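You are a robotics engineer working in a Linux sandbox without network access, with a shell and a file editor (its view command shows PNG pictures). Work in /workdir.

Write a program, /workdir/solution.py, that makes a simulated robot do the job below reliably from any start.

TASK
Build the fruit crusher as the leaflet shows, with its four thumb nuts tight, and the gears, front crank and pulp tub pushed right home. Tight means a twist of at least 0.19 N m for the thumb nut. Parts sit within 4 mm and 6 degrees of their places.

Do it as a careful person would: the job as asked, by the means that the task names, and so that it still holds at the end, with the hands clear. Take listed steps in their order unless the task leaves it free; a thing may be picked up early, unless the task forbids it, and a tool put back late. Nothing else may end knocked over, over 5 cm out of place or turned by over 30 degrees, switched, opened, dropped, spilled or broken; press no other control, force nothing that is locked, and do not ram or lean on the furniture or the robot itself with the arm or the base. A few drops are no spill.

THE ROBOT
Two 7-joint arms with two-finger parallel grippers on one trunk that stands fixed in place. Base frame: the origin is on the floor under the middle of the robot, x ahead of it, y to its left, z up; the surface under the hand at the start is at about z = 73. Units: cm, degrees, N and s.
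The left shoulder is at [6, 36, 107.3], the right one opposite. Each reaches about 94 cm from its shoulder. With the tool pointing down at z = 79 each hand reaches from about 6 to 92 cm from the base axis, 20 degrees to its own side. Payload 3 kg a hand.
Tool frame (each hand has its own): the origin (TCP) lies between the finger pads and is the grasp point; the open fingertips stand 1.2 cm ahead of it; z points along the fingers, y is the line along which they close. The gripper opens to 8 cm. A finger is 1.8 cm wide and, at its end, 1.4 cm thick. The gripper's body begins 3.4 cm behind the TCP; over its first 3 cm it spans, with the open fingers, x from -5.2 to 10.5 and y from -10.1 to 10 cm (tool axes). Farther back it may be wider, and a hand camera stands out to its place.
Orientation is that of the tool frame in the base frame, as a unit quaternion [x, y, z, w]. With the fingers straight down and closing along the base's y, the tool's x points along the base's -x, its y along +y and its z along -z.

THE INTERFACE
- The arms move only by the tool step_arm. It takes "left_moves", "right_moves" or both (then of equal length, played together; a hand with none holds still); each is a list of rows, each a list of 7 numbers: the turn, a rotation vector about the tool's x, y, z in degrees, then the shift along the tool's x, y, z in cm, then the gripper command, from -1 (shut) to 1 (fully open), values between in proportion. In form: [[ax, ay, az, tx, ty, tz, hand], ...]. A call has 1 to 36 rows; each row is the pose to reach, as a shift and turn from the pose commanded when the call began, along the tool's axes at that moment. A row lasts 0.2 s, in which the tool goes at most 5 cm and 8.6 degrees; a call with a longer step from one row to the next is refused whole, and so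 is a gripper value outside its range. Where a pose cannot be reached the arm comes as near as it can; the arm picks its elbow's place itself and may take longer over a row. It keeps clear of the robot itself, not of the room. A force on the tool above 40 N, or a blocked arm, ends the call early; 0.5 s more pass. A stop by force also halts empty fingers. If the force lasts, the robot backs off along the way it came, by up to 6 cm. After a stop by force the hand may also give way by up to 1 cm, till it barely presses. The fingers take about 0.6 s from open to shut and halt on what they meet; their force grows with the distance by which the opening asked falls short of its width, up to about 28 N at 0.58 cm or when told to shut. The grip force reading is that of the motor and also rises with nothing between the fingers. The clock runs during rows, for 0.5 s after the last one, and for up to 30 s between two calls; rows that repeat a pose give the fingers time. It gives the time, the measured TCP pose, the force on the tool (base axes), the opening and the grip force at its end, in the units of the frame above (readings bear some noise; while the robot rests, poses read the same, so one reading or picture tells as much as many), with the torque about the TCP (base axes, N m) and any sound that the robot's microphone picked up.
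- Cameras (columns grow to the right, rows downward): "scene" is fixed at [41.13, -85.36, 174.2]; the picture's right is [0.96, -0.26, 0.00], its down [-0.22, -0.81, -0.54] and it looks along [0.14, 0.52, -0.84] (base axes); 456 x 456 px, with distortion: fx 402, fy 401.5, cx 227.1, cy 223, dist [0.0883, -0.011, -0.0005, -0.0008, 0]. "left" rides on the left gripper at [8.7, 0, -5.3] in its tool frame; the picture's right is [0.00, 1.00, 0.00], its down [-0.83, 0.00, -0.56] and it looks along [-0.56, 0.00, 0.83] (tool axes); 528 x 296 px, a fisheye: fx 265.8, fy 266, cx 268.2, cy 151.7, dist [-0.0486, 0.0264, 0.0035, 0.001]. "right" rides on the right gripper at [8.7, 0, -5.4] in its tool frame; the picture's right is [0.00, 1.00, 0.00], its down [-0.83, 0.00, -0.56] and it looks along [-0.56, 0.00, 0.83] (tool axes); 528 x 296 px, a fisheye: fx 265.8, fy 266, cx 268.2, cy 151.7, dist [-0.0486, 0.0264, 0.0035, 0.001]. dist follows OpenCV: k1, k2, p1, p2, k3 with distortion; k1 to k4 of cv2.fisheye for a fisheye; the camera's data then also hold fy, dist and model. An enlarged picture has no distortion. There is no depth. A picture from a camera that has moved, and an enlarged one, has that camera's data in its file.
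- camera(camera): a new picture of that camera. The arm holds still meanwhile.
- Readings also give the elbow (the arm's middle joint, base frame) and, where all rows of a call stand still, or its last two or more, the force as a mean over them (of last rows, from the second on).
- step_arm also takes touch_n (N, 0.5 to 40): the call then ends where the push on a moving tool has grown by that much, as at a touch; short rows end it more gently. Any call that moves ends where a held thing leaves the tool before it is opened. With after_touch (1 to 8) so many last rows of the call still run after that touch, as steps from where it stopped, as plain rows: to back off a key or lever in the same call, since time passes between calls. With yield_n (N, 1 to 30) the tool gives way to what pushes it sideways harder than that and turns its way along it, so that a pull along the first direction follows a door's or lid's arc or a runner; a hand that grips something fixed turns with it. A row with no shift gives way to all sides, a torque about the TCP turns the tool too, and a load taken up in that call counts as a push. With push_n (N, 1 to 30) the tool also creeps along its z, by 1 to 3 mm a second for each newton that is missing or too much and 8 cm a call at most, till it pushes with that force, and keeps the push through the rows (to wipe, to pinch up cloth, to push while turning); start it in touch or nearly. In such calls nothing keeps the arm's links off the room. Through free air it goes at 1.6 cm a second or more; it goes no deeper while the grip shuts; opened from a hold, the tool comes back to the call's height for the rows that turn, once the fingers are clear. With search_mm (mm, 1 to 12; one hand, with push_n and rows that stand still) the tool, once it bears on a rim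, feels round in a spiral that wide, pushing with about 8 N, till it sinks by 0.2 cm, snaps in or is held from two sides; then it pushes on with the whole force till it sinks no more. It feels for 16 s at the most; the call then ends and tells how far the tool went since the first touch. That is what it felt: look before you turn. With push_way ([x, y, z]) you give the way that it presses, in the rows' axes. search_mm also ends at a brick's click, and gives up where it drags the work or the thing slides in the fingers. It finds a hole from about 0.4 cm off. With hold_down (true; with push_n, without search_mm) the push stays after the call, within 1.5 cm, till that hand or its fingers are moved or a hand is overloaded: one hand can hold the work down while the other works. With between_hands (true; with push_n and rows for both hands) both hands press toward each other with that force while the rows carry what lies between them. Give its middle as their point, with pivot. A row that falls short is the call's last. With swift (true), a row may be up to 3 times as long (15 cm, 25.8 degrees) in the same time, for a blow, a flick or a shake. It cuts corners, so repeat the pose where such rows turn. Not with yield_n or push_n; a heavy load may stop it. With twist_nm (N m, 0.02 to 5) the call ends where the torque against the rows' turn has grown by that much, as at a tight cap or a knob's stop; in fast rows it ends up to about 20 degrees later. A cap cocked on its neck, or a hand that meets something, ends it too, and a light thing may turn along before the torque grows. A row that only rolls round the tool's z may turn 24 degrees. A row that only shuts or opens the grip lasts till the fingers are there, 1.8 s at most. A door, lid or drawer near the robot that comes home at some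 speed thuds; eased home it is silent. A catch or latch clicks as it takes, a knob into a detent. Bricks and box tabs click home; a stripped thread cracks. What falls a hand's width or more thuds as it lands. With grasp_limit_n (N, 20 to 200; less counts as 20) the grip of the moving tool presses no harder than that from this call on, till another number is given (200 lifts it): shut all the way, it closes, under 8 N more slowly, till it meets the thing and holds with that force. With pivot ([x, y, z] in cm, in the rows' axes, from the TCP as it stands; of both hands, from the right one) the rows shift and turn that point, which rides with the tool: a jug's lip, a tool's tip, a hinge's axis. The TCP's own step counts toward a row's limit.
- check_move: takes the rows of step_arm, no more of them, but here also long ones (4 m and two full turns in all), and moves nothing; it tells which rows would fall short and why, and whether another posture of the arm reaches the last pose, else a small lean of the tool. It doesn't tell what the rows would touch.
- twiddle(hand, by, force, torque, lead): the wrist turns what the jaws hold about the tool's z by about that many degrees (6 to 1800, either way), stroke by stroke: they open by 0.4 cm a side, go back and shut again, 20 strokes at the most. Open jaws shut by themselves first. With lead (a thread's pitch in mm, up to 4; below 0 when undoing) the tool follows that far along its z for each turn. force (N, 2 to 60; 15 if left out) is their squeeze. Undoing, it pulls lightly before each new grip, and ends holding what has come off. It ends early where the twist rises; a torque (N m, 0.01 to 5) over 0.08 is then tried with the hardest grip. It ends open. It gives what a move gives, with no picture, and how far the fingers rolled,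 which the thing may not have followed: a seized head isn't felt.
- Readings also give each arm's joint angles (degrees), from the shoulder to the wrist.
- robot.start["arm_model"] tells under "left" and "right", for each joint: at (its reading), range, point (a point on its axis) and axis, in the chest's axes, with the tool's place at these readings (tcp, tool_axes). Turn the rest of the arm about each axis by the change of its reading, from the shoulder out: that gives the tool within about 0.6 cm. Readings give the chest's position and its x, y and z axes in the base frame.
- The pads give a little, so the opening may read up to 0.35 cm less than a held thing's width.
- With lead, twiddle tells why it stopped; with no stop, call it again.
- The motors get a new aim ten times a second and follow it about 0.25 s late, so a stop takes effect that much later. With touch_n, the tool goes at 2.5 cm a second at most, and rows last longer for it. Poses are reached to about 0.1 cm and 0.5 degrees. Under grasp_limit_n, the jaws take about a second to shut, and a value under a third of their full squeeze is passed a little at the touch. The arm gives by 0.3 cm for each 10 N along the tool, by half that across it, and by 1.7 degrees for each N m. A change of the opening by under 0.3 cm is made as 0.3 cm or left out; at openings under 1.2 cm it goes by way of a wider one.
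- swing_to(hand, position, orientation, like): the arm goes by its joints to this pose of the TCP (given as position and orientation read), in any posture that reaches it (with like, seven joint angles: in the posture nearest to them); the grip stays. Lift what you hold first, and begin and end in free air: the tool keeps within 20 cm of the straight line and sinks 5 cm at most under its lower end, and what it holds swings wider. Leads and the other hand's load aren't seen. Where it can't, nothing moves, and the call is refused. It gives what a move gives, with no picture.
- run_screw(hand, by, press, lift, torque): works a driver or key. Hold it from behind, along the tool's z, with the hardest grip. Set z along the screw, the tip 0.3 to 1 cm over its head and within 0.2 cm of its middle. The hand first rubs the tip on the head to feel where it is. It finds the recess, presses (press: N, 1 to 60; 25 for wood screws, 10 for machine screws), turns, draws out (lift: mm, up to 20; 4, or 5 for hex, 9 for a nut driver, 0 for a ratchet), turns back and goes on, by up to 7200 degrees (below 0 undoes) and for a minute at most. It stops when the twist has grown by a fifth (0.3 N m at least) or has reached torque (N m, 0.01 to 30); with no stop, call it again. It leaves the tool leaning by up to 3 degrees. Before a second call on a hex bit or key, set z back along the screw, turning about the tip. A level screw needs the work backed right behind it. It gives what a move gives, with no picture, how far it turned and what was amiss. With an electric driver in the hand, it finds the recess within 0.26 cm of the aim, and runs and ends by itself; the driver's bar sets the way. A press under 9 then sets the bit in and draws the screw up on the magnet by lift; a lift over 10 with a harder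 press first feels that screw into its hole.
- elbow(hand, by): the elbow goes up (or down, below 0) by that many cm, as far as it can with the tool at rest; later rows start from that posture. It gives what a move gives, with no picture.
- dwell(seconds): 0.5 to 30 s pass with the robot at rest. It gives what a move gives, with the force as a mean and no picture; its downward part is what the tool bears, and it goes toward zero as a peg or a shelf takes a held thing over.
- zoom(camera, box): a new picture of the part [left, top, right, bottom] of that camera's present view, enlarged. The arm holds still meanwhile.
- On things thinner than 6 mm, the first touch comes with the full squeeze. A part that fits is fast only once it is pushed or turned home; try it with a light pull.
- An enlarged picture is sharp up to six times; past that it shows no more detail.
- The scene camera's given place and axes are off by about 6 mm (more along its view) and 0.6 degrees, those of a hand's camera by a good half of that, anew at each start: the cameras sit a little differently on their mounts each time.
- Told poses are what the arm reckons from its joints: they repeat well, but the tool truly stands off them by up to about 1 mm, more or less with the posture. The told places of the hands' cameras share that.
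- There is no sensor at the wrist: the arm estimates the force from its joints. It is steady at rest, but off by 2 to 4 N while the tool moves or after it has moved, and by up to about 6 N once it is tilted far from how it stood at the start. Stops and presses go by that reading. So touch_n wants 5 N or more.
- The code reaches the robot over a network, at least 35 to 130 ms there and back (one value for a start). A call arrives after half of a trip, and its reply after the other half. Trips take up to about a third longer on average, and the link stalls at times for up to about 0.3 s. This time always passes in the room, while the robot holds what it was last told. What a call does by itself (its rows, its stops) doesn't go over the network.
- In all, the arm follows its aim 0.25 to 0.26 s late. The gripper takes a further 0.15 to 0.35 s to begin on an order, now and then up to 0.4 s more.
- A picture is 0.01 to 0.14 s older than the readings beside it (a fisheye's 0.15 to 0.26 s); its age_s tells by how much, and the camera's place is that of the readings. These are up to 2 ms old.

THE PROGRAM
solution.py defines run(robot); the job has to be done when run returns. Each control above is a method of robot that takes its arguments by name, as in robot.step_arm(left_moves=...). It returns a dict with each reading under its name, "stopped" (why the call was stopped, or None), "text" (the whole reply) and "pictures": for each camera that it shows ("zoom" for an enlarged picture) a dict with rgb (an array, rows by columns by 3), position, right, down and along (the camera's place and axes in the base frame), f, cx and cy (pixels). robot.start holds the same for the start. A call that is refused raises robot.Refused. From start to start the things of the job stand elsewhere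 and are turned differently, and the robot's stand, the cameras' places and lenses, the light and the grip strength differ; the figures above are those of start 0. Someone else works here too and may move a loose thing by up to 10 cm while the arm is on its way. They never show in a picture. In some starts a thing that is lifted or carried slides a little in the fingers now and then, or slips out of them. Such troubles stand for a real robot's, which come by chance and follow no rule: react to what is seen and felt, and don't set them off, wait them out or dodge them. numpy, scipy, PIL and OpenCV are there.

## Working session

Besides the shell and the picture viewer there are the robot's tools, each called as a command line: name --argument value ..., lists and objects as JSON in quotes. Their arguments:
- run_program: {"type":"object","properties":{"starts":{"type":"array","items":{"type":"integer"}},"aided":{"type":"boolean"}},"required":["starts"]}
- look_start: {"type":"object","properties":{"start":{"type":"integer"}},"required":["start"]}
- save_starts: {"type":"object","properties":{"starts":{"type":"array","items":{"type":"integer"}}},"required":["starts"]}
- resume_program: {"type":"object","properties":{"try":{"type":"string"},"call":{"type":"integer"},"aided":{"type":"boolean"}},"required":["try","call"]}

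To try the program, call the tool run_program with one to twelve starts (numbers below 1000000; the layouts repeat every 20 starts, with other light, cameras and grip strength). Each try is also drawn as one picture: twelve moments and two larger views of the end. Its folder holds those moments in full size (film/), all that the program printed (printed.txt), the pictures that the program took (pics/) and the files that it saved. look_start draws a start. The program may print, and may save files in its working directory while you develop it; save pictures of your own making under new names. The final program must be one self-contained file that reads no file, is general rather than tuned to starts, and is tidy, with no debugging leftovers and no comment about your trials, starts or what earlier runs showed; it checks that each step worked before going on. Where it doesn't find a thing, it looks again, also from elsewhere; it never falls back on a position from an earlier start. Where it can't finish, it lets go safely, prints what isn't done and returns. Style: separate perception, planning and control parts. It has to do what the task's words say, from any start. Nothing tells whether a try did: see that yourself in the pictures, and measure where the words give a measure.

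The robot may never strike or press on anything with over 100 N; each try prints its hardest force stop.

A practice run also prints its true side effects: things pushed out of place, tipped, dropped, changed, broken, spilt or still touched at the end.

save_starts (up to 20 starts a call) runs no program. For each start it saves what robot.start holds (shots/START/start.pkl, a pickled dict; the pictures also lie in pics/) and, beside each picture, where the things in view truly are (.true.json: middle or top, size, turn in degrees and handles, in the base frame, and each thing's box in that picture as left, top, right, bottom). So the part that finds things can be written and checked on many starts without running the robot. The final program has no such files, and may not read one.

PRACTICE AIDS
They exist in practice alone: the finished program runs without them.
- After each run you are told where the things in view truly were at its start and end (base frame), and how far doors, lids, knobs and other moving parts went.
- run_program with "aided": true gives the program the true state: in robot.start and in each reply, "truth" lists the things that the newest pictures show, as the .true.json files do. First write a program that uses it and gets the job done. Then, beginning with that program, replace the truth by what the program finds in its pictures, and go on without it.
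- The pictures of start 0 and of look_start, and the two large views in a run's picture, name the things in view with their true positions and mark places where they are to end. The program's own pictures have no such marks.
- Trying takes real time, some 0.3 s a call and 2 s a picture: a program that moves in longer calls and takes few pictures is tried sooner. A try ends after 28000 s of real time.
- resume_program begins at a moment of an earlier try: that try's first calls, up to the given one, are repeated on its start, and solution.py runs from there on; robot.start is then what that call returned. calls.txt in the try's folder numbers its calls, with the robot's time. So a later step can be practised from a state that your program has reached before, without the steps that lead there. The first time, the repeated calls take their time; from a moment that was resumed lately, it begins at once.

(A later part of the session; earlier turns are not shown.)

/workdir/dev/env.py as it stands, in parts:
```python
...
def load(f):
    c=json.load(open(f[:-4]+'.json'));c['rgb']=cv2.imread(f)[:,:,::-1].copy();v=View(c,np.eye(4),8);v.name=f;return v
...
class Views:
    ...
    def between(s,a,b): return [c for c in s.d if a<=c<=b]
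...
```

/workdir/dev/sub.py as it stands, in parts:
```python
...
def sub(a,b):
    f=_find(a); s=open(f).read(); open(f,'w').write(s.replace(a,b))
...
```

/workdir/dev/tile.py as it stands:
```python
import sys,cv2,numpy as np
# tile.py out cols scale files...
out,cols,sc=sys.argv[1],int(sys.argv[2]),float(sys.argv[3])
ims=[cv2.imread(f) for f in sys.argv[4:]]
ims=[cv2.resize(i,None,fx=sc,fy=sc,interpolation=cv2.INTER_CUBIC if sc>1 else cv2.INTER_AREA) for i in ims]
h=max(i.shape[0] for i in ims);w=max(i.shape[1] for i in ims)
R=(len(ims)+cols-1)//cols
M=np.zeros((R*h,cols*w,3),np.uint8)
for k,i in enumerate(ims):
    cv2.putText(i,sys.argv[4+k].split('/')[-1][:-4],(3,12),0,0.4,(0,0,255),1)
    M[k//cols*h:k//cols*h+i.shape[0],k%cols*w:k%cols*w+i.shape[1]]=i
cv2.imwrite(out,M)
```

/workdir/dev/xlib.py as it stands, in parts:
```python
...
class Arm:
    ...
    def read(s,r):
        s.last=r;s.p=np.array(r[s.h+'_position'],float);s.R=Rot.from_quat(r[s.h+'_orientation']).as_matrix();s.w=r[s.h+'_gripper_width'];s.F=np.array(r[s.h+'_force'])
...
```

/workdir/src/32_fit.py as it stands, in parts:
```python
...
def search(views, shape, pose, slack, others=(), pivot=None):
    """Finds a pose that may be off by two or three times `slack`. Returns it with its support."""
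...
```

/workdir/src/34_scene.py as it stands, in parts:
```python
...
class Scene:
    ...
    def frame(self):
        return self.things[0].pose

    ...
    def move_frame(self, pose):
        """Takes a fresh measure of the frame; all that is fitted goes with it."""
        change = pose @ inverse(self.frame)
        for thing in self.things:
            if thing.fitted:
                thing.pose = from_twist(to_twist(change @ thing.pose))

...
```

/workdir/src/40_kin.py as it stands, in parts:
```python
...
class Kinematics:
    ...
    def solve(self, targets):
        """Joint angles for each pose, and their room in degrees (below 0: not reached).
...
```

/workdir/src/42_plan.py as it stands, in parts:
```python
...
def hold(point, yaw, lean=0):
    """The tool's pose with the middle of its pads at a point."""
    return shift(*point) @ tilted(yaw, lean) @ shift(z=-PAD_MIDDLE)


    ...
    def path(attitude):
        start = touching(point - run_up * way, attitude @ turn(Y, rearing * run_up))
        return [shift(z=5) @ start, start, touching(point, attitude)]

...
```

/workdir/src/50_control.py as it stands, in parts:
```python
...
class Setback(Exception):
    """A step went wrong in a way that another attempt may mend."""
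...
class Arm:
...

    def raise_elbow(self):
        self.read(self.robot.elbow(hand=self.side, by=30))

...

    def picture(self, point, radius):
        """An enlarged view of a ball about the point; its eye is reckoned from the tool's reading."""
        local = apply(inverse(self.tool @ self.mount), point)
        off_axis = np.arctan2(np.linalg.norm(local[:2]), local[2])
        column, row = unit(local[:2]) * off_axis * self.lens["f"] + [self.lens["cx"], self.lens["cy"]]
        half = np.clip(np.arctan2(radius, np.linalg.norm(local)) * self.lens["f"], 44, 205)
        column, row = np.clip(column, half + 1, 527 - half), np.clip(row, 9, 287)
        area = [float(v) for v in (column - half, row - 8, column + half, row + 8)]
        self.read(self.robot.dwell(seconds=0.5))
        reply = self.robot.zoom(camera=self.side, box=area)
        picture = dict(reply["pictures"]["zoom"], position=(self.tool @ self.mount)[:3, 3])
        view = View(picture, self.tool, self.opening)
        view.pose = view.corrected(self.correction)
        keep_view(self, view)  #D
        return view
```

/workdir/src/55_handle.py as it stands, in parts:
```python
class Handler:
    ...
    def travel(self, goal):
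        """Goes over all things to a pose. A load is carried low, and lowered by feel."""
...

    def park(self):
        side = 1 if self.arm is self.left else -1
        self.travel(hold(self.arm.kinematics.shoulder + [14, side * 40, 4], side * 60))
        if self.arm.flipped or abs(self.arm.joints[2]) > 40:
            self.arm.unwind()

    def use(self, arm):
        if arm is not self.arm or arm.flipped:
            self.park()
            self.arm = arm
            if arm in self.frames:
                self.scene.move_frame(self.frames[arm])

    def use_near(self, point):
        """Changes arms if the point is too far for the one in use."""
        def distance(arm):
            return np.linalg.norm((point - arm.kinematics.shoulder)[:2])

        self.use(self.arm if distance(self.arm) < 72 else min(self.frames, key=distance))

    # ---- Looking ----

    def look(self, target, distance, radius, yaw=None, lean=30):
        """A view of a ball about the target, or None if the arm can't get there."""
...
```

View /tmp/a.png

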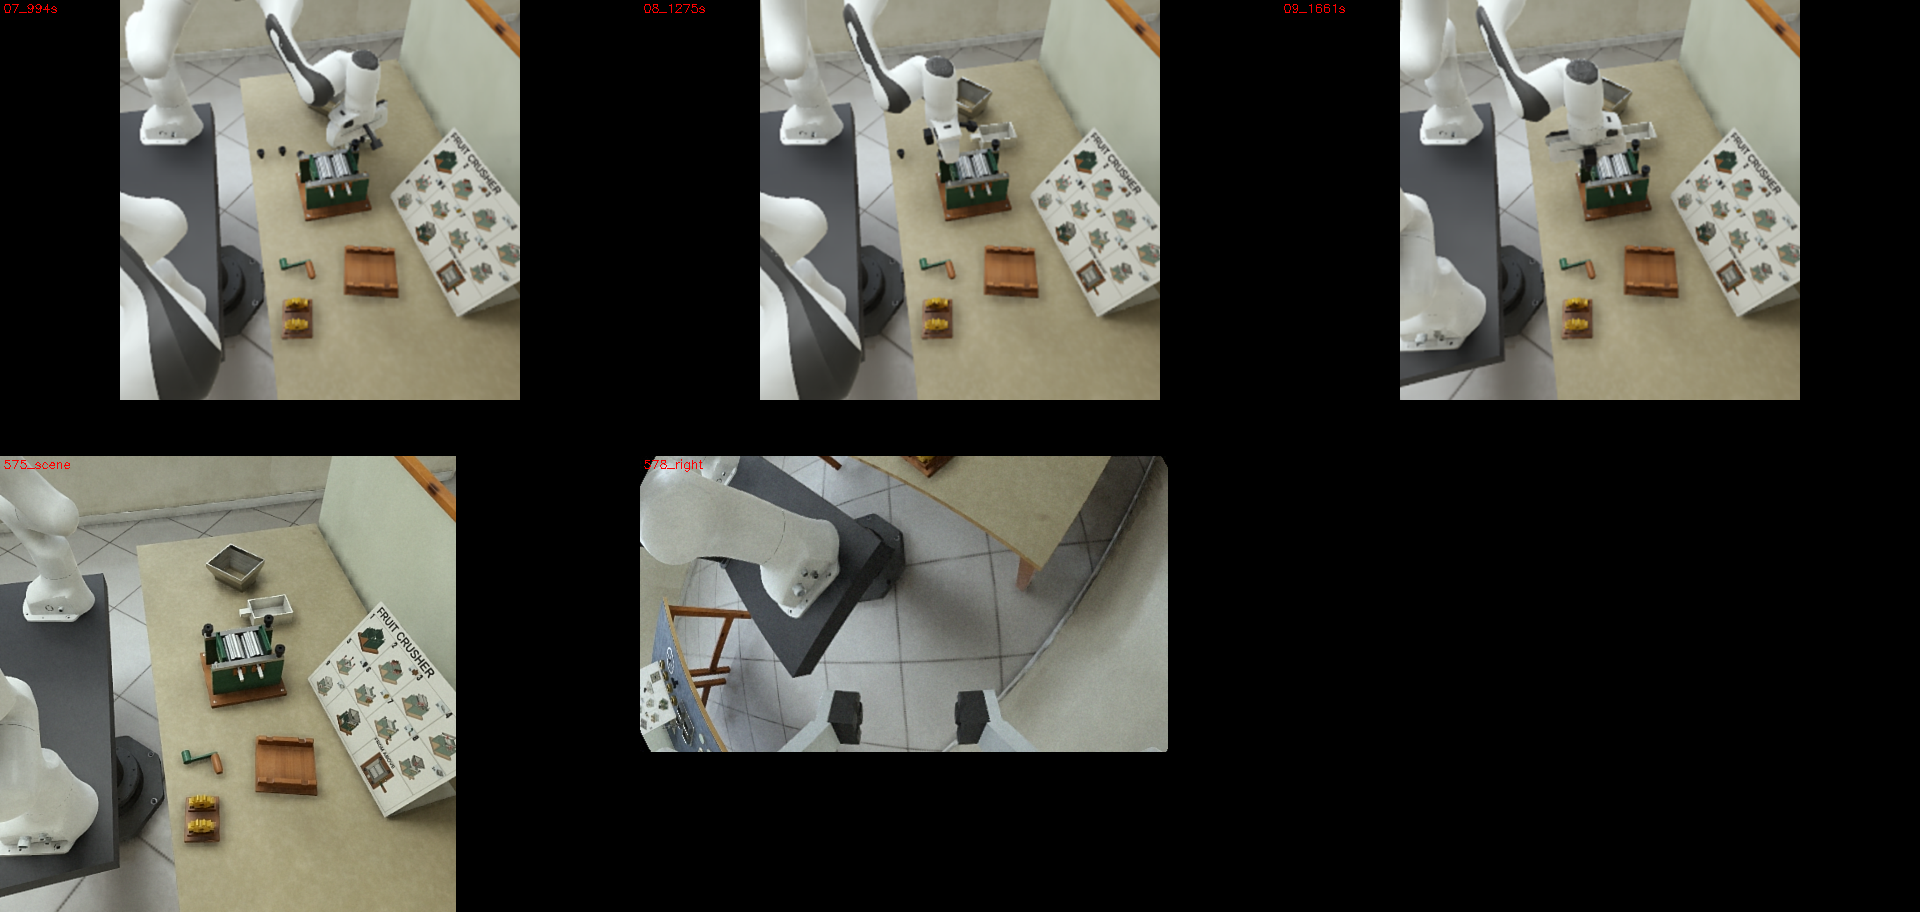

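```bash
cd /workdir && grep -a -i "leant" runs/*/log.txt | cut -c1-220 | awk -F: '{print $1}' | sort | uniq -c | sort -rn | head -20; grep -a -i "leant" runs/*/log.txt | cut -c1-260 | tail -25; python3 dev/tile.py /tmp/a.png 3 1 runs/055_start289/film/09_1198s.png runs/055_start289/film/10_1485s.png runs/055_start289/film/11_1597s.png
```

```text
(no output)
```

View /tmp/a.png

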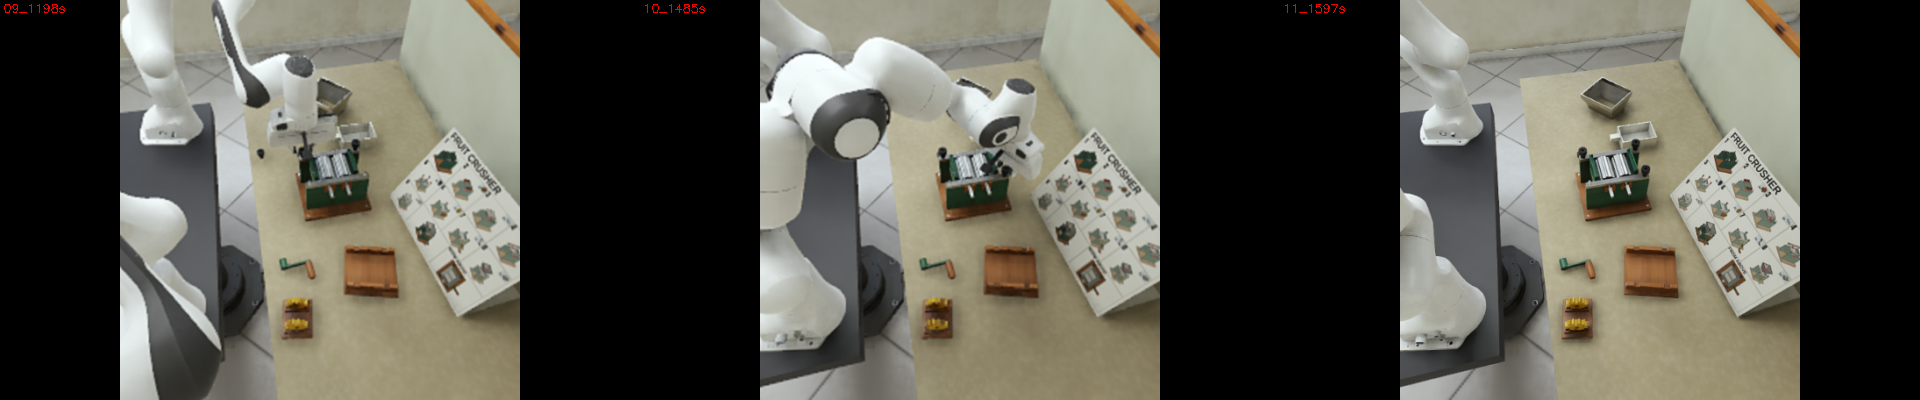

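```bash
cd /workdir && cat runs/055_start289/pics/578_right.json; cat > /tmp/w.py <<'EOF'
import json, numpy as np, cv2
c=json.load(open('runs/055_start289/pics/578_right.json'))
K=np.array([[c['f'],0,c['cx']],[0,c.get('fy',c['f']),c['cy']],[0,0,1]]);D=np.array(c['dist'],float)
R=np.array([c['right'],c['down'],c['along']]).T;p=np.array(c['position'])
im=cv2.imread('runs/055_start289/pics/578_right.png')
cv2.imwrite('/tmp/a.png',cv2.resize(im,None,fx=2,fy=2,interpolation=cv2.INTER_CUBIC))
for px in [(360,236),(400,190),(445,125),(475,70),(500,20)]:
    u=cv2.fisheye.undistortPoints(np.array([[px]],float),K,D)[0,0]
    d=R@np.r_[u,1]; print(px,(p-d*p[2]/d[2]).round(1))
EOF
python3 /tmp/w.py; ls shots | head -30; grep -a -c "swing_to" runs/04[89]*/log.txt runs/053*/log.txt; grep -a -B3 -A1 "swing_to" runs/049*/log.txt | cut -c1-250 | head -60
```

```text
{"position": [18.18, -76.02, 115.48], "right": [0.5916, -0.7176, -0.3677], "down": [-0.7839, -0.6186, -0.0536], "along": [-0.189, 0.3199, -0.9284], "f": 265.8, "cx": 268.2, "cy": 151.7, "fy": 266.0, "dist": [-0.0486, 0.0264, 0.0035, 0.001], "model": "fisheye", "age_s": 0.194}(360, 236) [ -7.  -93.6   0. ]
(400, 190) [ 19.4 -93.8   0. ]
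(445, 125) [ 54.5 -93.4   0. ]
(475, 70) [ 86.8 -92.5   0. ]
(500, 20) [123.2 -92.4   0. ]
0
1
10
11
12
13
14
15
16
17
18
19
2
3
4
5
6
7
8
9
runs/048_start250/log.txt:0
runs/048_start251/log.txt:1
runs/048_start252/log.txt:0
runs/048_start256/log.txt:0
runs/048_start257/log.txt:0
runs/048_start258/log.txt:2
runs/048_start259/log.txt:0
runs/048_start260/log.txt:0
runs/049_start261/log.txt:0
runs/049_start262/log.txt:0
runs/049_start263/log.txt:0
runs/049_start264/log.txt:0
runs/049_start265/log.txt:0
runs/049_start266/log.txt:0
runs/049_start267/log.txt:0
runs/049_start278/log.txt:1
runs/053_start270/log.txt:0
runs/053_start276/log.txt:0
runs/053_start279/log.txt:0
runs/053_start282/log.txt:0
runs/049_start278/log.txt-[241 512s]   . step_arm r 12 [ 11.84   4.34  70.93  21.23  -9.02 -13.79  -0.57]  p [ 20.04 -75.91 111.72] F [ 1.6  1.  -0.7] M [0.   0.25 0.05] w 1.69 g 0.1 j [  67   30 -143  136   19   70  -27] 
runs/049_start278/log.txt-[242 513s]   . elbow r 0  {'by': 30} p [ 20.04 -75.93 111.7 ] F [ 0.8  0.7 -0.8] M [ 0.01  0.2  -0.03] w 1.69 g 0.0 j [  74   28 -149  136   15   69  -23] 
runs/049_start278/log.txt-[242 513s]     T right hand out of reach, approached as far as the arm can: row 1
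runs/049_start278/log.txt:[243 515s]   . swing_to r 0  {'position': [20.04, -75.93, 111.7], 'orientation': [0.5000097502851968, 0.8660168874939609, -0.002000039001140787, -0.0010000195005703933], 'like': [-70.51790481979084, -23.62374480530404, -0.00
runs/049_start278/log.txt-[244 518s]   . step_arm r 19 [ -20.76   -9.83 -130.3    -3.65   32.92   27.31   -0.47]  p [ 50.23 -62.72  84.26] F [ 1.  -0.9 -0.3] M [0.27 0.12 0.01] w 2.08 g 0.0 j [ -48   20   13  130   22   38 -125] 
```

View /tmp/a.png

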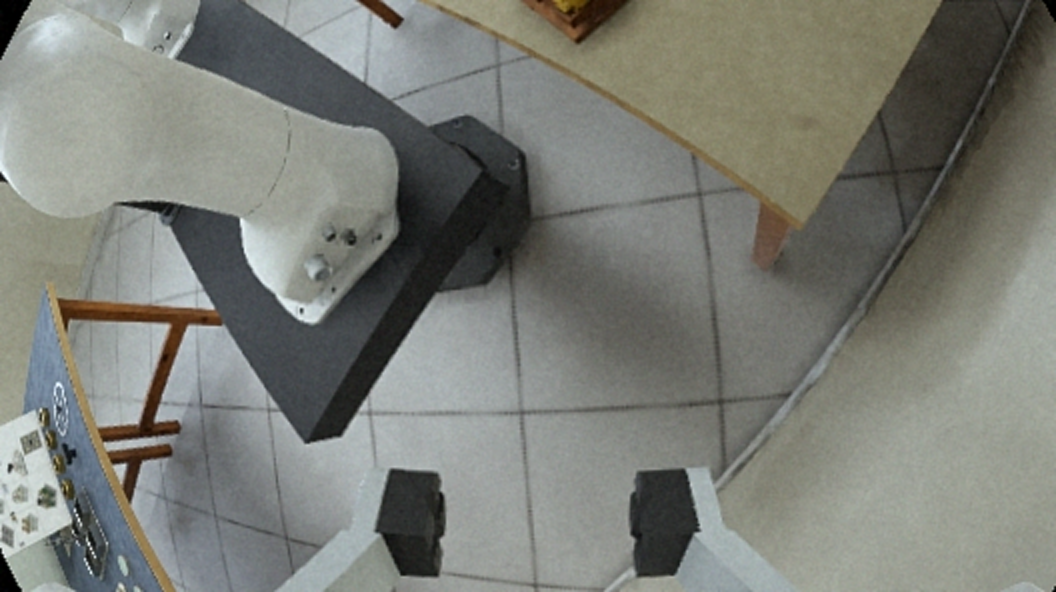

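```bash
cd /workdir; cat > /tmp/w2.py <<'EOF'
import json, glob, re, numpy as np, cv2
from scipy.spatial.transform import Rotation
c=json.load(open('runs/055_start289/pics/578_right.json'))
K=np.array([[c['f'],0,c['cx']],[0,c['fy'],c['cy']],[0,0,1]]);D=np.array(c['dist'],float)
Rt=Rotation.from_quat([0.5,0.866,0,0]).as_matrix(); p=np.array([20,-76,111.4])+Rt@[8.7,0,-5.4]
R=Rt@np.array([[0,1,0],[-0.83,0,-0.56],[-0.56,0,0.83]]).T
xs=np.arange(130,-30,-1.0); ys=np.arange(-50,-170,-1.0)
tiles={}
for f in sorted(glob.glob('runs/05[0-4]_start*/film.png')+glob.glob('runs/049_start*/film.png')):
    k=int(re.search(r'start(\d+)',f)[1])%20
    im=cv2.imread(f)[620:979,640:1280]; im=cv2.resize(im,(528,296))
    P=np.stack(np.meshgrid(xs,ys,[0.],indexing='ij'),-1).reshape(-1,3)
    L=(P-p)@R
    uv=cv2.fisheye.projectPoints(L[None],np.zeros(3),np.zeros(3),K,D)[0].reshape(len(xs),len(ys),2).astype('f4')
    o=cv2.resize(cv2.remap(im,uv[...,0],uv[...,1],1),None,fx=1.6,fy=1.6)
    for y in (-80,-100,-120,-140): cv2.line(o,(int((-50-y)*1.6),236),(int((-50-y)*1.6),256),(0,0,255)); cv2.putText(o,str(-y),(int((-50-y)*1.6)-12,232),0,.35,(0,0,255))
    cv2.putText(o,str(k),(3,15),0,.6,(0,0,255),2); tiles[k]=o
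ks=sorted(tiles); print(ks)
while len(ks)%7: ks.append(ks[-1])
cv2.imwrite('/tmp/a.png',np.vstack([np.hstack([tiles[k] for k in ks[i:i+7]]) for i in range(0,len(ks),7)]))
EOF
python3 /tmp/w2.py; grep -a -B4 "swing_to" runs/0[34]*/log.txt | grep -a -E "step_arm|swing_to" | sed -E 's/\{.position.*\]\}//' | sed -E 's/ F \[.*g [0-9.]+ j/ j/' | cut -c1-200 | head -70
```

```text
[0, 1, 2, 3, 4, 5, 6, 7, 8, 9, 10, 11, 12, 13, 14, 15, 16, 17, 18, 19]
runs/030_start155/log.txt-[276 533s]   . step_arm r 13 [  2.25   4.38  77.3   24.4   -1.46 -18.7   -0.38]  p [ 39.83 -58.9   97.62] j [  83   30 -118  148   33   56  -72] 
runs/030_start155/log.txt-[277 534s]   . step_arm r 12 [  1.52  -3.    72.5   23.41 -11.7  -14.02  -0.38]  p [ 19.94 -76.1  111.53] j [  54   36 -133  135   27   74  -34] 
runs/030_start155/log.txt:[279 537s]   . swing_to r 0   p [ 19.92 -76.09 111.45] j [-69 -23  -2 136   0  67 -11] 
runs/032_start143/log.txt-[349 683s]   . step_arm l 15 [  9.98  23.04 -71.34  51.34 -22.39  -7.43  -0.03]  p [ 61.82  51.32 105.12] j [-72  46  84  99 -58 100 -14] 
runs/032_start143/log.txt-[350 685s]   . step_arm l 15 [ 22.77 -12.54 -92.68  47.31  -3.27  12.25  -0.03]  p [ 20.11  76.05 111.9 ] j [-160   74  122  130  -57  102   37] 
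runs/032_start143/log.txt:[352 688s]   . swing_to l 0   p [ 20.12  76.06 111.84] j [-68 -23  -2 136  -2  67  -9] 
runs/033_start171/log.txt-[189 455s]   . step_arm r 16 [-28.89  -4.11  80.28  55.22  28.57  24.97   0.23]  p [ 69.77 -29.8   94.17] j [-42  55  71  95 -67  87 -13] 
runs/033_start171/log.txt-[190 457s]   . step_arm r 19 [-22.94  -3.23 114.85  68.58  14.52   1.54   0.23]  p [ 19.96 -76.1  111.34] j [-164   71  121  131  -55   98   35] 
runs/033_start171/log.txt:[192 460s]   . swing_to r 0   p [ 19.95 -76.1  111.34] j [-69 -23  -1 136   0  67 -10] 
runs/036_start178/log.txt-[267 691s]   . step_arm r 13 [ 11.6   11.91  78.78  14.66   2.05 -21.57  -0.57]  p [ 37.62 -60.25 102.9 ] j [  95   27 -141  146   35   66  -78] 
runs/036_start178/log.txt-[268 693s]   . step_arm r 12 [ 17.28   2.21  70.4   18.    -9.67 -14.76  -0.57]  p [ 20.06 -76.03 111.6 ] j [  67   30 -143  136   19   70  -27] 
runs/036_start178/log.txt:[270 698s]   . swing_to r 0   p [ 20.08 -76.02 111.53] j [-68 -23  -2 136  -1  67 -10] 
runs/037_start198/log.txt-[239 692s]   . step_arm r 13 [  8.86   9.67  78.9   19.51   4.63 -19.99  -0.57]  p [ 40.58 -61.43 102.86] j [ 100   22 -142  143   30   59  -72] 
runs/037_start198/log.txt-[240 694s]   . step_arm r 12 [ 12.08   3.78  71.04  21.19  -8.86 -13.63  -0.57]  p [ 20.03 -76.08 111.58] j [  67   30 -143  136   19   70  -27] 
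runs/037_start198/log.txt:[242 698s]   . swing_to r 0   p [ 20.02 -76.06 111.53] j [-68 -23  -2 136  -1  67 -11] 
runs/037_start198/log.txt-[568 2120s]   . step_arm r 14 [-20.99  -0.18  16.79 -21.09 -29.57 -22.03  -0.66]  p [ 49.06 -39.29  97.45] j [-112   30  102  141   -9   55   32] 
runs/037_start198/log.txt-[569 2123s]   . step_arm r 14 [ 11.84 -20.96  26.84  10.54 -41.03 -24.49  -0.66]  p [ 19.99 -76.01 111.71] j [-159   78  122  130  -59  105   39] 
runs/037_start198/log.txt:[571 2127s]   . swing_to r 0   p [ 20.05 -75.94 111.69] j [-68 -24  -2 136  -1  67 -10] 
runs/041_start221/log.txt-[305 726s]   . step_arm r 18 [-17.07   1.32 123.44 -11.96  40.95  -8.74  -0.38]  p [ 48.09 -61.55 103.6 ] j [ 112    4 -140  127  -10   64  -79] 
runs/041_start221/log.txt-[306 729s]   . step_arm r 17 [ -8.97 -13.62 115.07  28.68  15.48  -0.33  -0.38]  p [ 20.03 -75.98 111.71] j [  68   30 -144  136   18   70  -26] 
runs/041_start221/log.txt:[308 732s]   . swing_to r 0   p [ 20.04 -76.05 111.72] j [-68 -24  -2 136  -1  67 -10] 
runs/041_start238/log.txt-[261 682s]   . step_arm r 13 [  8.91   8.21  79.07  17.43   1.11 -19.4   -0.57]  p [ 38.71 -59.59 102.99] j [  99   28 -142  147   35   62  -76] 
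runs/041_start238/log.txt-[262 684s]   . step_arm r 12 [ 14.66   3.84  70.26  19.22 -10.81 -14.39  -0.57]  p [ 20.   -76.03 111.64] j [  65   31 -142  136   20   70  -28] 
runs/041_start238/log.txt:[264 688s]   . swing_to r 0   p [ 19.99 -76.05 111.59] j [-68 -23  -2 136  -1  67 -10] 
runs/046_start241/log.txt-[442 928s]   . step_arm r 18 [-15.93   1.65 123.75 -12.23  40.83  -8.75  -0.38]  p [ 48.3  -61.5  103.69] j [ 104    5 -132  127   -9   64  -80] 
runs/046_start241/log.txt-[443 930s]   . step_arm r 17 [ -8.53 -13.13 115.64  28.66  15.89  -0.54  -0.38]  p [ 20.01 -75.83 111.64] j [  67   31 -143  136   19   70  -27] 
runs/046_start241/log.txt:[445 933s]   . swing_to r 0   p [ 19.87 -75.91 111.7 ] j [-69 -24  -2 137  -1  67 -10] 
runs/048_start251/log.txt-[412 1169s]   . step_arm r 13 [ -9.9    9.96  20.82 -17.95 -43.55  -6.99  -0.04]  p [ 55.55 -46.53 104.27] j [ 78   8 -97 122  21  69  10] 
runs/048_start251/log.txt-[413 1171s]   . step_arm r 13 [  5.63 -13.12  21.41  11.44 -43.88 -11.38  -0.04]  p [ 19.94 -75.98 111.45] j [  66   30 -143  136   19   70  -27] 
runs/048_start251/log.txt:[415 1174s]   . swing_to r 0   p [ 19.91 -75.97 111.42] j [-68 -23  -2 136  -1  67 -10] 
runs/048_start258/log.txt-[270 557s]   . step_arm r 21 [ 22.19  15.66 148.74  31.02  18.57 -33.87  -0.57]  p [ 19.96 -76.14 111.59] j [  68   29 -144  135   18   70  -26] 
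runs/048_start258/log.txt:[272 561s]   . swing_to r 0   p [ 19.99 -76.07 111.57] j [-68 -23  -3 136  -1  67 -10] 
runs/048_start258/log.txt-[632 1897s]   . step_arm r 14 [-21.34   0.65  16.96 -20.84 -30.05 -21.25  -0.66]  p [ 48.76 -39.48  97.36] j [-112   31  101  141  -10   57   33] 
runs/048_start258/log.txt-[633 1898s]   . step_arm r 14 [ 11.12 -21.75  26.69  10.54 -40.94 -24.04  -0.66]  p [ 19.85 -75.85 111.64] j [-159   77  122  130  -59  104   39] 
runs/048_start258/log.txt:[635 1901s]   . swing_to r 0   p [ 20.   -75.84 111.59] j [-68 -24  -2 136  -1  68 -10] 
runs/049_start278/log.txt-[240 511s]   . step_arm r 13 [  8.34   8.85  78.99  20.21   4.43 -19.58  -0.57]  p [ 40.71 -61.35 102.74] j [  98   23 -140  144   31   58  -73] 
runs/049_start278/log.txt-[241 512s]   . step_arm r 12 [ 11.84   4.34  70.93  21.23  -9.02 -13.79  -0.57]  p [ 20.04 -75.91 111.72] j [  67   30 -143  136   19   70  -27] 
runs/049_start278/log.txt:[243 515s]   . swing_to r 0   p [ 20.05 -75.96 111.75] j [-68 -24  -2 136  -1  68 -10] 
```

View /tmp/a.png

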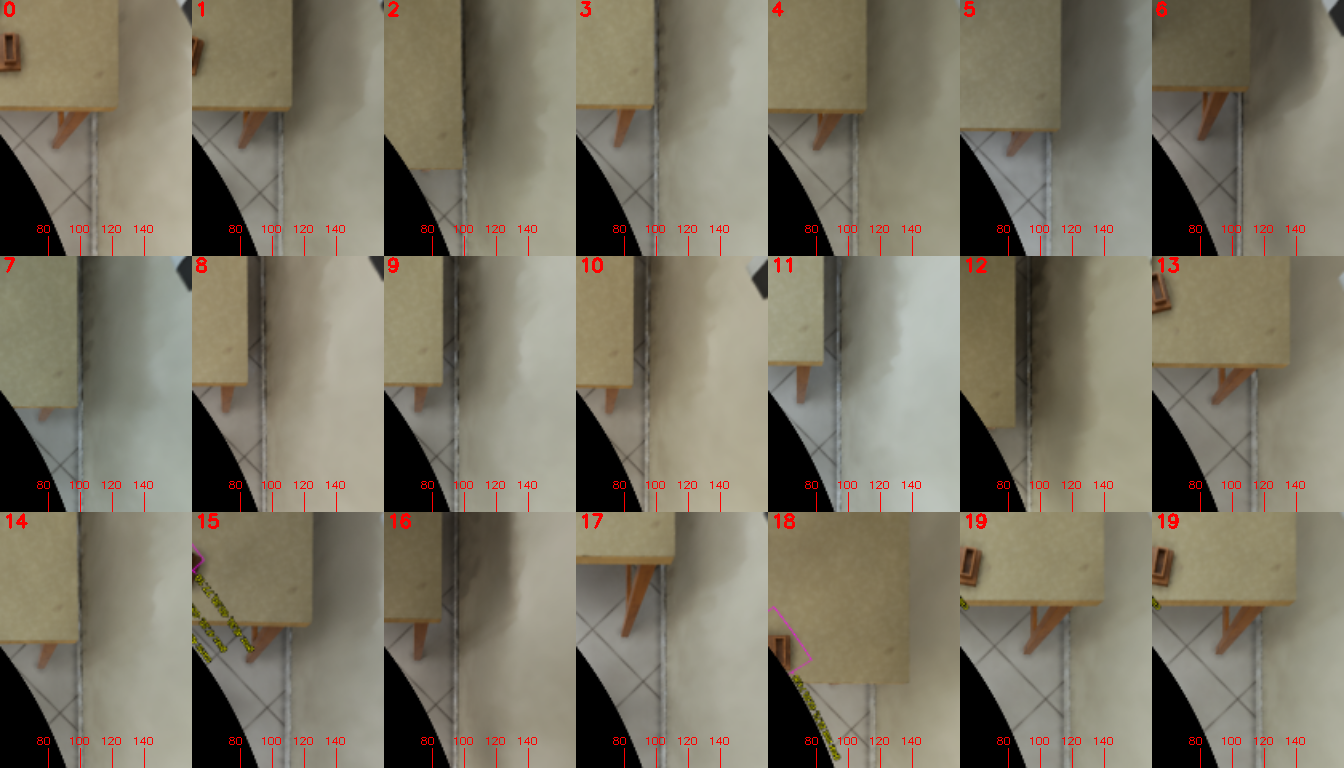

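```bash
cd /workdir && ls shots/18 shots/18/pics; grep -n -i -E "leaflet|STATIONS|PALM =|WRIST =|def hold|def hand_bodies" -A2 src/*.py | head -90; cat > /tmp/w3.py <<'EOF'
import json, glob, numpy as np, cv2
t=[]
for k in (18,13,12,2):
    f=glob.glob(f'shots/{k}/pics/*scene.png')[0]; c=json.load(open(f[:-4]+'.json')); im=cv2.imread(f)
    K=np.array([[c['f'],0,c['cx']],[0,c['fy'],c['cy']],[0,0,1]]);D=np.array(c['dist'],float)
    R=np.array([c['right'],c['down'],c['along']]).T;p=np.array(c['position']); print(k,p)
    im=cv2.resize(im,None,fx=1.4,fy=1.4)
    def pr(P): return (cv2.projectPoints(((np.array(P,float)-p)@R)[None],np.zeros(3),np.zeros(3),K,D)[0].reshape(-1,2)*1.4).astype(int)
    for y in (100,120,140,160):
        q=pr([[x,y,0] for x in range(-20,120,10)]); cv2.polylines(im,[q],False,(0,0,255)); cv2.putText(im,str(y),tuple(q[6]),0,.45,(0,0,255))
    for x in (80,90,100):
        q=pr([[x,y,73] for y in range(-60,60,10)]); cv2.polylines(im,[q],False,(255,0,0)); cv2.putText(im,str(x),tuple(q[9]),0,.45,(255,0,0))
    t.append(im)
cv2.imwrite('/tmp/a.png',np.hstack(t[:3]))
EOF
python3 /tmp/w3.py
```

```text
shots/18:
pics
start.pkl

shots/18/pics:
000_left.json
000_left.png
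000_left.true.json
000_right.json
000_right.png
000_right.true.json
000_scene.json
000_scene.png
000_scene.true.json
src/10_geometry.py:1:"""Builds the fruit crusher of the leaflet with a two-armed robot.
src/10_geometry.py-2-
src/10_geometry.py-3-The file has six parts: geometry, the kit's models, perception, planning, control and the job.
--
src/20_models.py:133:def leaflet_shape():
src/20_models.py-134-    """The origin is the middle of the lower edge; the marks are the frames round the drawings."""
src/20_models.py-135-    slope = turn(Y, -60.6)
--
src/20_models.py:174:          "gear rack": gear_rack_shape(), "leaflet": leaflet_shape()}
src/20_models.py-175-SHAFT, BORE, PAD = Shape(shaft_solids(-BODY_Y), step=0.07), bore_shape(), pad_shape()
src/20_models.py:176:FINGER, PALM, WRIST = finger_shape(), palm_shape(), wrist_shape()
src/20_models.py-177-RACK_LOADS = {
src/20_models.py-178-    "roller rack": [("roller", shift(side * 4.22, 0, 3.65) @ turn(Y, side * 7.5))
--
src/20_models.py:181:COUNTS = {"leaflet": 1, "roller rack": 1, "gear rack": 1, "hopper": 1, "tub": 1, "bar": 2,
src/20_models.py-182-          "crank": 1, "block": 4, "nut": 4, "roller": 2, "gear": 2}
src/20_models.py-183-# The attitudes in which a thing may come to lie after a fall.
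--
src/20_models.py:195:def hand_bodies(tool, opening):
src/20_models.py-196-    """The hand as (shape, pose) pairs."""
src/20_models.py-197-    return [(FINGER, tool @ shift(y=opening / 2)),
--
src/42_plan.py:11:def hold(point, yaw, lean=0):
src/42_plan.py-12-    """The tool's pose with the middle of its pads at a point."""
src/42_plan.py-13-    return shift(*point) @ tilted(yaw, lean) @ shift(z=-PAD_MIDDLE)
--
src/42_plan.py:61:STATIONS = {"right": [(-12, -4), (-14, -22), (-8, -38), (14, -38), (24, -24), (16, -4)],
src/42_plan.py-62-            "left": [(16, 20), (14, 46), (-8, 46), (-10, 26), (-14, 8)]}
src/42_plan.py-63-AS_IT_LIES = [np.eye(4)]
--
src/55_handle.py:104:        for spot in STATIONS[self.arm.side]:
src/55_handle.py-105-            yield self.overhead(apply(self.scene.frame, [*spot, 0]), swing)
src/55_handle.py-106-
--
src/60_job.py:19:    """The leaflet's steps. Places are given in the frame's axes.
src/60_job.py-20-
src/60_job.py-21-    Each step checks its own result, and can be begun again after a setback.
18 [ 12.64 -88.63 166.06]
13 [  7.21  24.51 180.44]
12 [ 14.31  96.65 119.67]
2 [-26.87 150.5  153.57]
```

View /tmp/a.png

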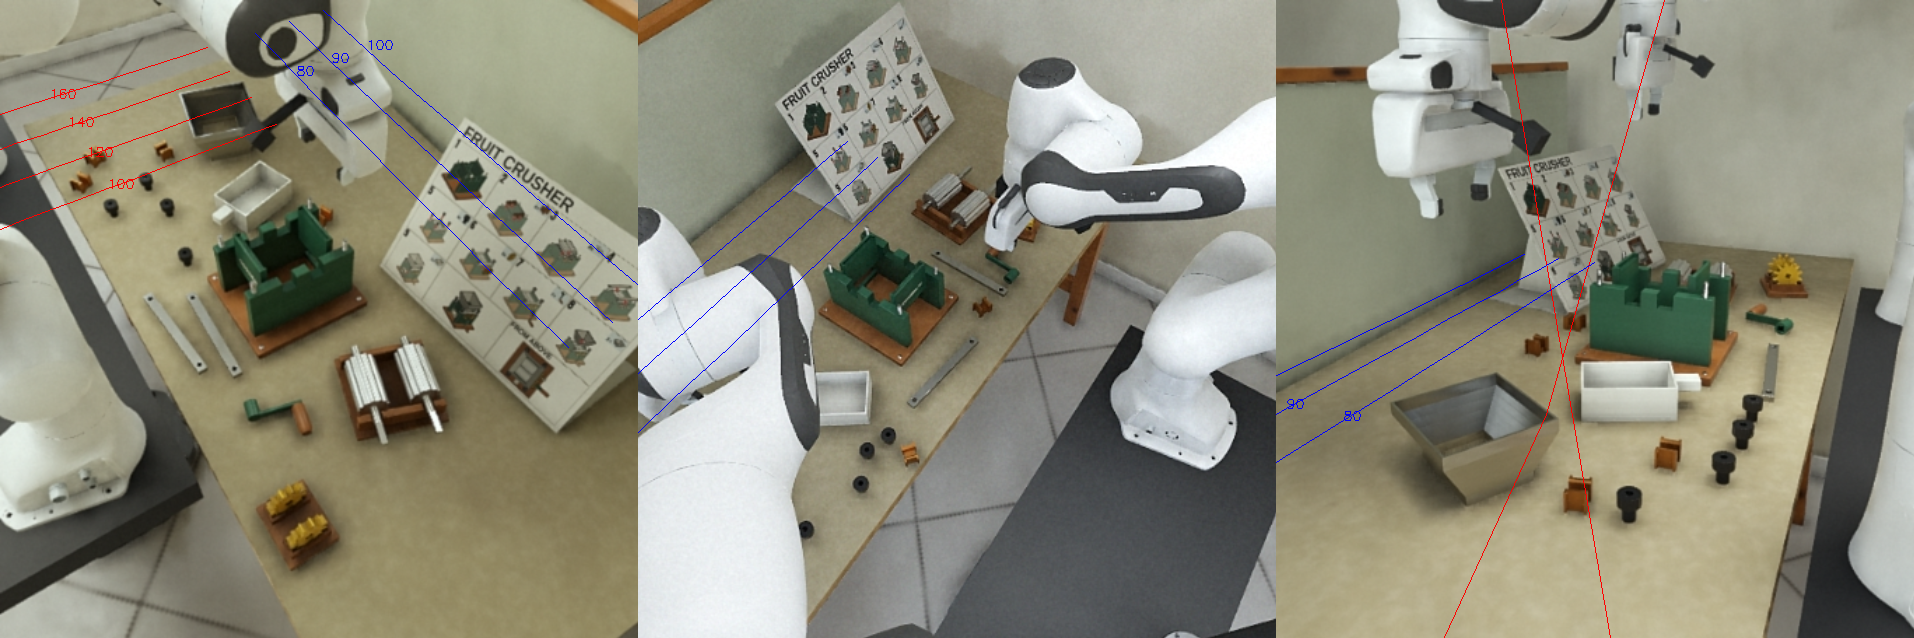

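```bash
cd /workdir && cat dev/sub.py | head -30; sed -n 1,70p src/42_plan.py; cat dev/x_run.py; grep -a SETBACK runs/052*/log.txt runs/053*/log.txt | cut -c1-200; grep -n "unwind\|swing_to\|flipped" dev/fake.py src/*.py
```

```text
import glob as _g
def _find(a):
    fs=[f for f in sorted(_g.glob('/workdir/src/*.py')) if a in open(f).read()]
    assert len(fs)==1 and open(fs[0]).read().count(a)==1,(fs,a); return fs[0]
def sub(a,b):
    f=_find(a); s=open(f).read(); open(f,'w').write(s.replace(a,b))
def between(a,b,new):
    f=_find(a); s=open(f).read(); i=s.index(a); j=s.index(b,i+1) if b else len(s); open(f,'w').write(s[:i]+new+s[j:])


def tilted(yaw, lean=0):
    """The tool's attitude from above.

    At yaw 0 the jaws close along y and the camera is toward -x; `lean` raises the camera.
    """
    return turn(Z, yaw) @ turn(Y, lean) @ POINTING_DOWN


def hold(point, yaw, lean=0):
    """The tool's pose with the middle of its pads at a point."""
    return shift(*point) @ tilted(yaw, lean) @ shift(z=-PAD_MIDDLE)


def leeway(arm, obstacles, poses):
    """For each tool pose, the joints' room in degrees.

    It counts for less where the arm comes near a thing or the other arm, and where
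    it has failed to get before.
    """
    poses, kinematics = np.array(poses), arm.kinematics
    joints, room = kinematics.solve(poses)
    room = np.min([room, 6 * obstacles.forearm_room(kinematics.forearm(joints)),
                   6 * kinematics.shoulder_room(joints)], axis=0)
    for missed in arm.missed:
        room -= 25 * (np.abs(poses - missed) < [0.3, 0.3, 0.3, 3]).all(axis=(1, 2))
    return room


def viewpoints(arm, obstacles, target, distance, yaw, lean):
    """Clear, reachable tool poses that aim the camera at a point, nearest to the wish first."""
    lens = apply(arm.mount, [0, 0, distance])
    changes = sorted(itertools.product(range(-90, 91, 30), range(-40, 41, 10)),
                     key=lambda change: abs(change[0]) + 2 * abs(change[1]))
    poses = [shift(*target) @ tilted(yaw + swing, lean + tip) @ shift(*-lens)
             for swing, tip in changes if -35 <= lean + tip <= 45]
    for pose, room in zip(poses, leeway(arm, obstacles, poses)):
        if room > 8 and obstacles.clearance(hand_bodies(pose, 8)) >= 3:
            yield pose


def face_views(arm, obstacles, gear):
    """Tool poses from which a gear's face shows aslant, the plainest and handiest first."""
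    def flaw(tool):
        sight = (tool @ arm.mount)[:3, 2]
        awkward = abs(wrap(heading(sight) - arm.kinematics.bearing(gear.middle)))
        return abs(abs(sight @ gear.pose[:3, 1]) - 0.62) + awkward / 1200

    axis = heading(gear.pose[:3, 1])
    sides = [viewpoints(arm, obstacles, gear.middle, 22, yaw, -5) for yaw in (axis, axis + 180)]
    return sorted((tool for side in sides for tool in itertools.islice(side, 6)), key=flaw)


Grip = collections.namedtuple("Grip", "pose width cost", defaults=[0])
Move = collections.namedtuple("Move", "cost thing arm grip symmetry goal")
Stroke = collections.namedtuple("Stroke", "cost thing arm opening path")

PAD_MIDDLE, HOVER, SPARE_OPENING, HANG = 0.33, 7.5, 1.2, 60
ELBOW_ROOM, BELOW_HAND, SLIDING_LEANS = 8, 4.2, (0, 12, -12, 22, -22, 32, 45)
STATIONS = {"right": [(-12, -4), (-14, -22), (-8, -38), (14, -38), (24, -24), (16, -4)],
            "left": [(16, 20), (14, 46), (-8, 46), (-10, 26), (-14, 8)]}
AS_IT_LIES = [np.eye(4)]
HALF_TURNS = [np.eye(4), turn(Z, 180)]
QUARTER_ROLLS = [turn(Y, angle) for angle in range(0, 360, 90)]
SYMMETRIES = {
    "block": HALF_TURNS, "hopper": HALF_TURNS, "crank": AS_IT_LIES, "tub": AS_IT_LIES,
    "roller": [roll @ turn(Y, play) for roll in QUARTER_ROLLS for play in (0, 7.5, -7.5, 17, -17)],
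    "bar": [half @ turn(X, angle) for half in HALF_TURNS for angle in (0, 180)],
    "gear": [half @ roll for half in HALF_TURNS for roll in QUARTER_ROLLS],

def save_state(b, k):
    d = dict(step=k, calls=_CALLS[0], start={a: v for a, v in b.robot.start.items() if a not in ('pictures', 'truth')},
             pics={s: {a: (v if a != 'rgb' else v[:4, :4]) for a, v in b.robot.start['pictures'][s].items()} for s in ('left', 'right')},
             arms={a.side: {x: v for x, v in a.__dict__.items() if x not in ('robot', 'kinematics')} for a in (b.left, b.right)},
             frames={a.side: f for a, f in b.frames.items()}, arm=b.arm.side, level=b.scene.level, headroom=b.headroom, footprints=b.scene.footprints,
             things=[{x: v for x, v in t.__dict__.items() if x != 'shape'} for t in b.scene.things])
    _pickle.dump(d, open(f'state_{k:02d}_{_CALLS[0]}.pkl', 'wb'))
def run(robot):
    import base64
    robot = Logged(robot); first = 0
    if RESUME:
        d = _pickle.loads(base64.b64decode(RESUME)); robot.start = dict(d['start'], pictures=d['pics'])
    b = Builder(robot)
    if RESUME:
        first, _CALLS[0] = d['step'], d['calls']
        for a in (b.left, b.right): a.__dict__.update(d['arms'][a.side]); b.frames[a] = d['frames'][a.side]
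        b.arm, b.scene.level, b.headroom = getattr(b, d['arm']), d['level'], d['headroom'] or 6.5
        for t in d['things']: b.scene.things.append(Thing(t['kind'], t['pose'])); b.scene.things[-1].__dict__.update(t)
        b.scene.footprints = d.get('footprints', np.vstack([apply(t.pose, t.shape.corners)[:, :2] for t in b.scene.things]))
    for k, step in enumerate(b.steps()):
        if first <= k <= LAST + 1:
            save_state(b, k)
            if k > LAST: break
            note('=====', k, step[0])
            if not b.attempt(*step):
                print('GAVE UP at', k, step[0]); break
    else: print('BUILT')
    b.attempt('clear', b.stand_clear)
runs/052_start270/log.txt:[82 145s] SETBACK rear left bearing block the block is not where it was
runs/052_start275/log.txt:[136 259s] SETBACK rear right bearing block the block is not where it was
runs/053_start270/log.txt:[90 188s] SETBACK rear left bearing block the part slipped out of the fingers
runs/053_start270/log.txt:[137 287s] SETBACK front left bearing block the part slipped out of the fingers
runs/053_start270/log.txt:[647 2121s] SETBACK crank the part slipped out of the fingers
runs/053_start282/log.txt:[348 730s] SETBACK rear left thumb nut the jaws missed the nut
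dev/fake.py:24:Arm.unwind=lambda a:None
src/50_control.py:39:        # The shoulder has two sets of angles for each posture; the flipped one is near its limits.
src/50_control.py:40:        self.flipped = abs(self.joints[2]) > 90
src/50_control.py:41:        if self.flipped:
src/50_control.py:128:    def unwind(self):
src/50_control.py:130:        self.read(self.robot.swing_to(
src/55_handle.py:41:        if self.arm.flipped or abs(self.arm.joints[2]) > 40:
src/55_handle.py:42:            self.arm.unwind()
src/55_handle.py:45:        if arm is not self.arm or arm.flipped:
```

```bash
cd /workdir && python3 - <<'EOF'
import sys; sys.path.insert(0,'dev')
from sub import *
between('''    def park(self):''','''    def use_near(self, point):''','''    def park(self):
        side = 1 if self.arm is self.left else -1
        spot = self.arm.kinematics.shoulder + [14, side * 40, 4]
        if self.arm in self.frames:
            spot[1] = max(spot[1], self.frames[self.arm][1, 3] - TABLE_END)
        self.travel(hold(spot, side * 60))

    def unwind(self):
        """Turns a flipped shoulder back. The hand swings wide, so that is done high over the table."""
        if self.arm.flipped:
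            self.travel(hold(self.arm.kinematics.shoulder + [41, 0, 8], 0))
            self.arm.unwind()

    def use(self, arm):
        if arm is not self.arm:
            self.unwind()
            self.park()
            self.arm = arm
            if arm in self.frames:
                self.scene.move_frame(self.frames[arm])
        self.unwind()

''')
between('''    def raise_elbow(self):''','''    def picture(self, point, radius):''','''    def change_posture(self, control, **aim):
        self.read(control(hand=self.side, **aim))
        if self.stopped:
            raise Setback(f"the {self.side} arm can't change its posture {self.stopped}")

    def raise_elbow(self):
        self.change_posture(self.robot.elbow, by=30)

    def unwind(self):
        """Swings the joints back to their usual posture. The hand must be well in the clear."""
        self.change_posture(self.robot.swing_to, position=self.tool[:3, 3].tolist(),
                            orientation=Rotation.from_matrix(self.tool[:3, :3]).as_quat().tolist(),
                            like=self.kinematics.solve([self.tool])[0][0].tolist())

''')
sub('''ELBOW_ROOM, BELOW_HAND, SLIDING_LEANS = 8, 4.2, (0, 12, -12, 22, -22, 32, 45)
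''','''ELBOW_ROOM, BELOW_HAND, SLIDING_LEANS = 8, 4.2, (0, 12, -12, 22, -22, 32, 45)
TABLE_END = 70  # How far the table runs to the right of the frame. Beyond it stands a wall.
''')
EOF
echo "elbow calls with a stop text:"; grep -a -h "\. elbow" runs/0[345]*/log.txt | grep -a -v -E '\] *$' | cut -c1-300 | head; grep -a -h "\. elbow" runs/0[345]*/log.txt | wc -l;  grep -a -h "\. swing_to" runs/0[345]*/log.txt | grep -a -v -E '\] *$' | cut -c1-100 | head -3
cat dev/env.py | head -50
for r in 054_start286 054_start290 050_start270 050_start275; do echo $r; awk 'NR>1 && $4=="dwell" && ($2-p)>1.3 && pn=="step_arm" {printf "%s:%s ", $1,$2} {p=$2; pn=$4}' runs/$r/calls.txt; echo; done
```

```text
elbow calls with a stop text:
1473
import os
os.environ['OMP_NUM_THREADS']=os.environ['OPENBLAS_NUM_THREADS']='1'
import json,sys,glob,time,pickle
for _f in sorted(glob.glob('/workdir/src/*.py')): exec(compile(open(_f).read(),_f,'exec'))
np.set_printoptions(suppress=True,linewidth=160)
def load(f):
    c=json.load(open(f[:-4]+'.json'));c['rgb']=cv2.imread(f)[:,:,::-1].copy();v=View(c,np.eye(4),8);v.name=f;return v
def draw(v,items,sc=1.0,txt=None):
    im=cv2.resize(v.rgb[:,:,::-1],None,fx=sc,fy=sc,interpolation=cv2.INTER_CUBIC if sc>1 else cv2.INTER_AREA)
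    for k,(sh,T) in enumerate(items):
        _,px,_,_=v.edges_of(sh,T,[o for j,o in enumerate(items) if j!=k])
        for p in px: cv2.circle(im,tuple(np.round(((p+.5)*sc-.5)*16).astype(int)),8,(255,0,255),-1,cv2.LINE_AA,4)
    if txt: cv2.putText(im,txt,(3,14),0,0.45,(0,0,255),1)
    return im
def tile(ims,cols,out):
    ims=list(ims)
    while len(ims)%cols: ims.append(np.zeros_like(ims[0]))
    cv2.imwrite(out,np.vstack([np.hstack(ims[i:i+cols]) for i in range(0,len(ims),cols)]))
def loadrun(run):
    run=run if '/' in run else glob.glob(f'/workdir/runs/{run}*')[0]
    recs=[]
    with open(run+'/views.pkl','rb') as f:
        while True:
            try: recs.append(pickle.load(f))
            except EOFError: break
    files=sorted(glob.glob(run+'/pics/*_zoom.png'),key=lambda f:int(f.split('/')[-1].split('_')[0]))[-len(recs):]
    out=[]
    for f,r in zip(files,recs):
        v=load(f); v.__dict__.update(r); v.screens=hand_bodies(v.tool,v.opening)[:3]; v.pose=v.corrected(r['correction'] if r['correction'].shape==(6,) else np.zeros(6)); out.append(v)
    return out
def note(*a): pass
NAMES={'bearing block':'block','fluted roller':'roller','gear':'gear','keeper bar':'bar','crank':'crank','hopper':'hopper','pulp tub':'tub','thumb nut':'nut'}
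def truth(start):
    seen={}
    for f in glob.glob(f'/workdir/shots/{start%20}/pics/*.true.json'):
        for t in json.load(open(f))['things']: seen[(t['name'],tuple(t['centre']))]=(NAMES[t['name']],np.array(t['centre']),t['yaw'])
    return list(seen.values())
FRAMES=[(60,-20),(60,-15),(45,-10),(60,-10),(60,-15),(55,-15),(65,-15),(50,-10),(55,-5),(55,-5),(55,-5),(60,-5),(45,-5),(60,-25),(55,-10),(60,-20),(60,-5),(75,-15),(45,-25),(65,-25)]
def survey_views(run):
    V=loadrun(run); fr=np.load(os.path.dirname(V[0].name)+'/../frame.npy'); fr=shift(*fr[:3,3])@turn(Z,heading(fr[:3,0])); out=[]
    for side in ('left','right'):
        W=[v for v in V if v.side==side]; pads=[v for v in W if v.opening<7]; k=W.index(pads[-1]); fv=[v for v in W[k+1:k+5] if v.focal>505]
        c,f=calibrate(fv,pads,fr)
        for v in W:
            if v not in pads: v.pose=v.corrected(c); out.append(v)
    return out,f
def show(*a): pass
def keep_view(*a): pass
class FakeRobot: pass
def restore(run, step):
054_start286
278:530.8 295:588.4 531:1750.2 652:2050.0 
054_start290
113:193.9 304:589.1 333:662.8 383:750.1 
050_start270
270:498.6 
050_start275
313:601.2 
```

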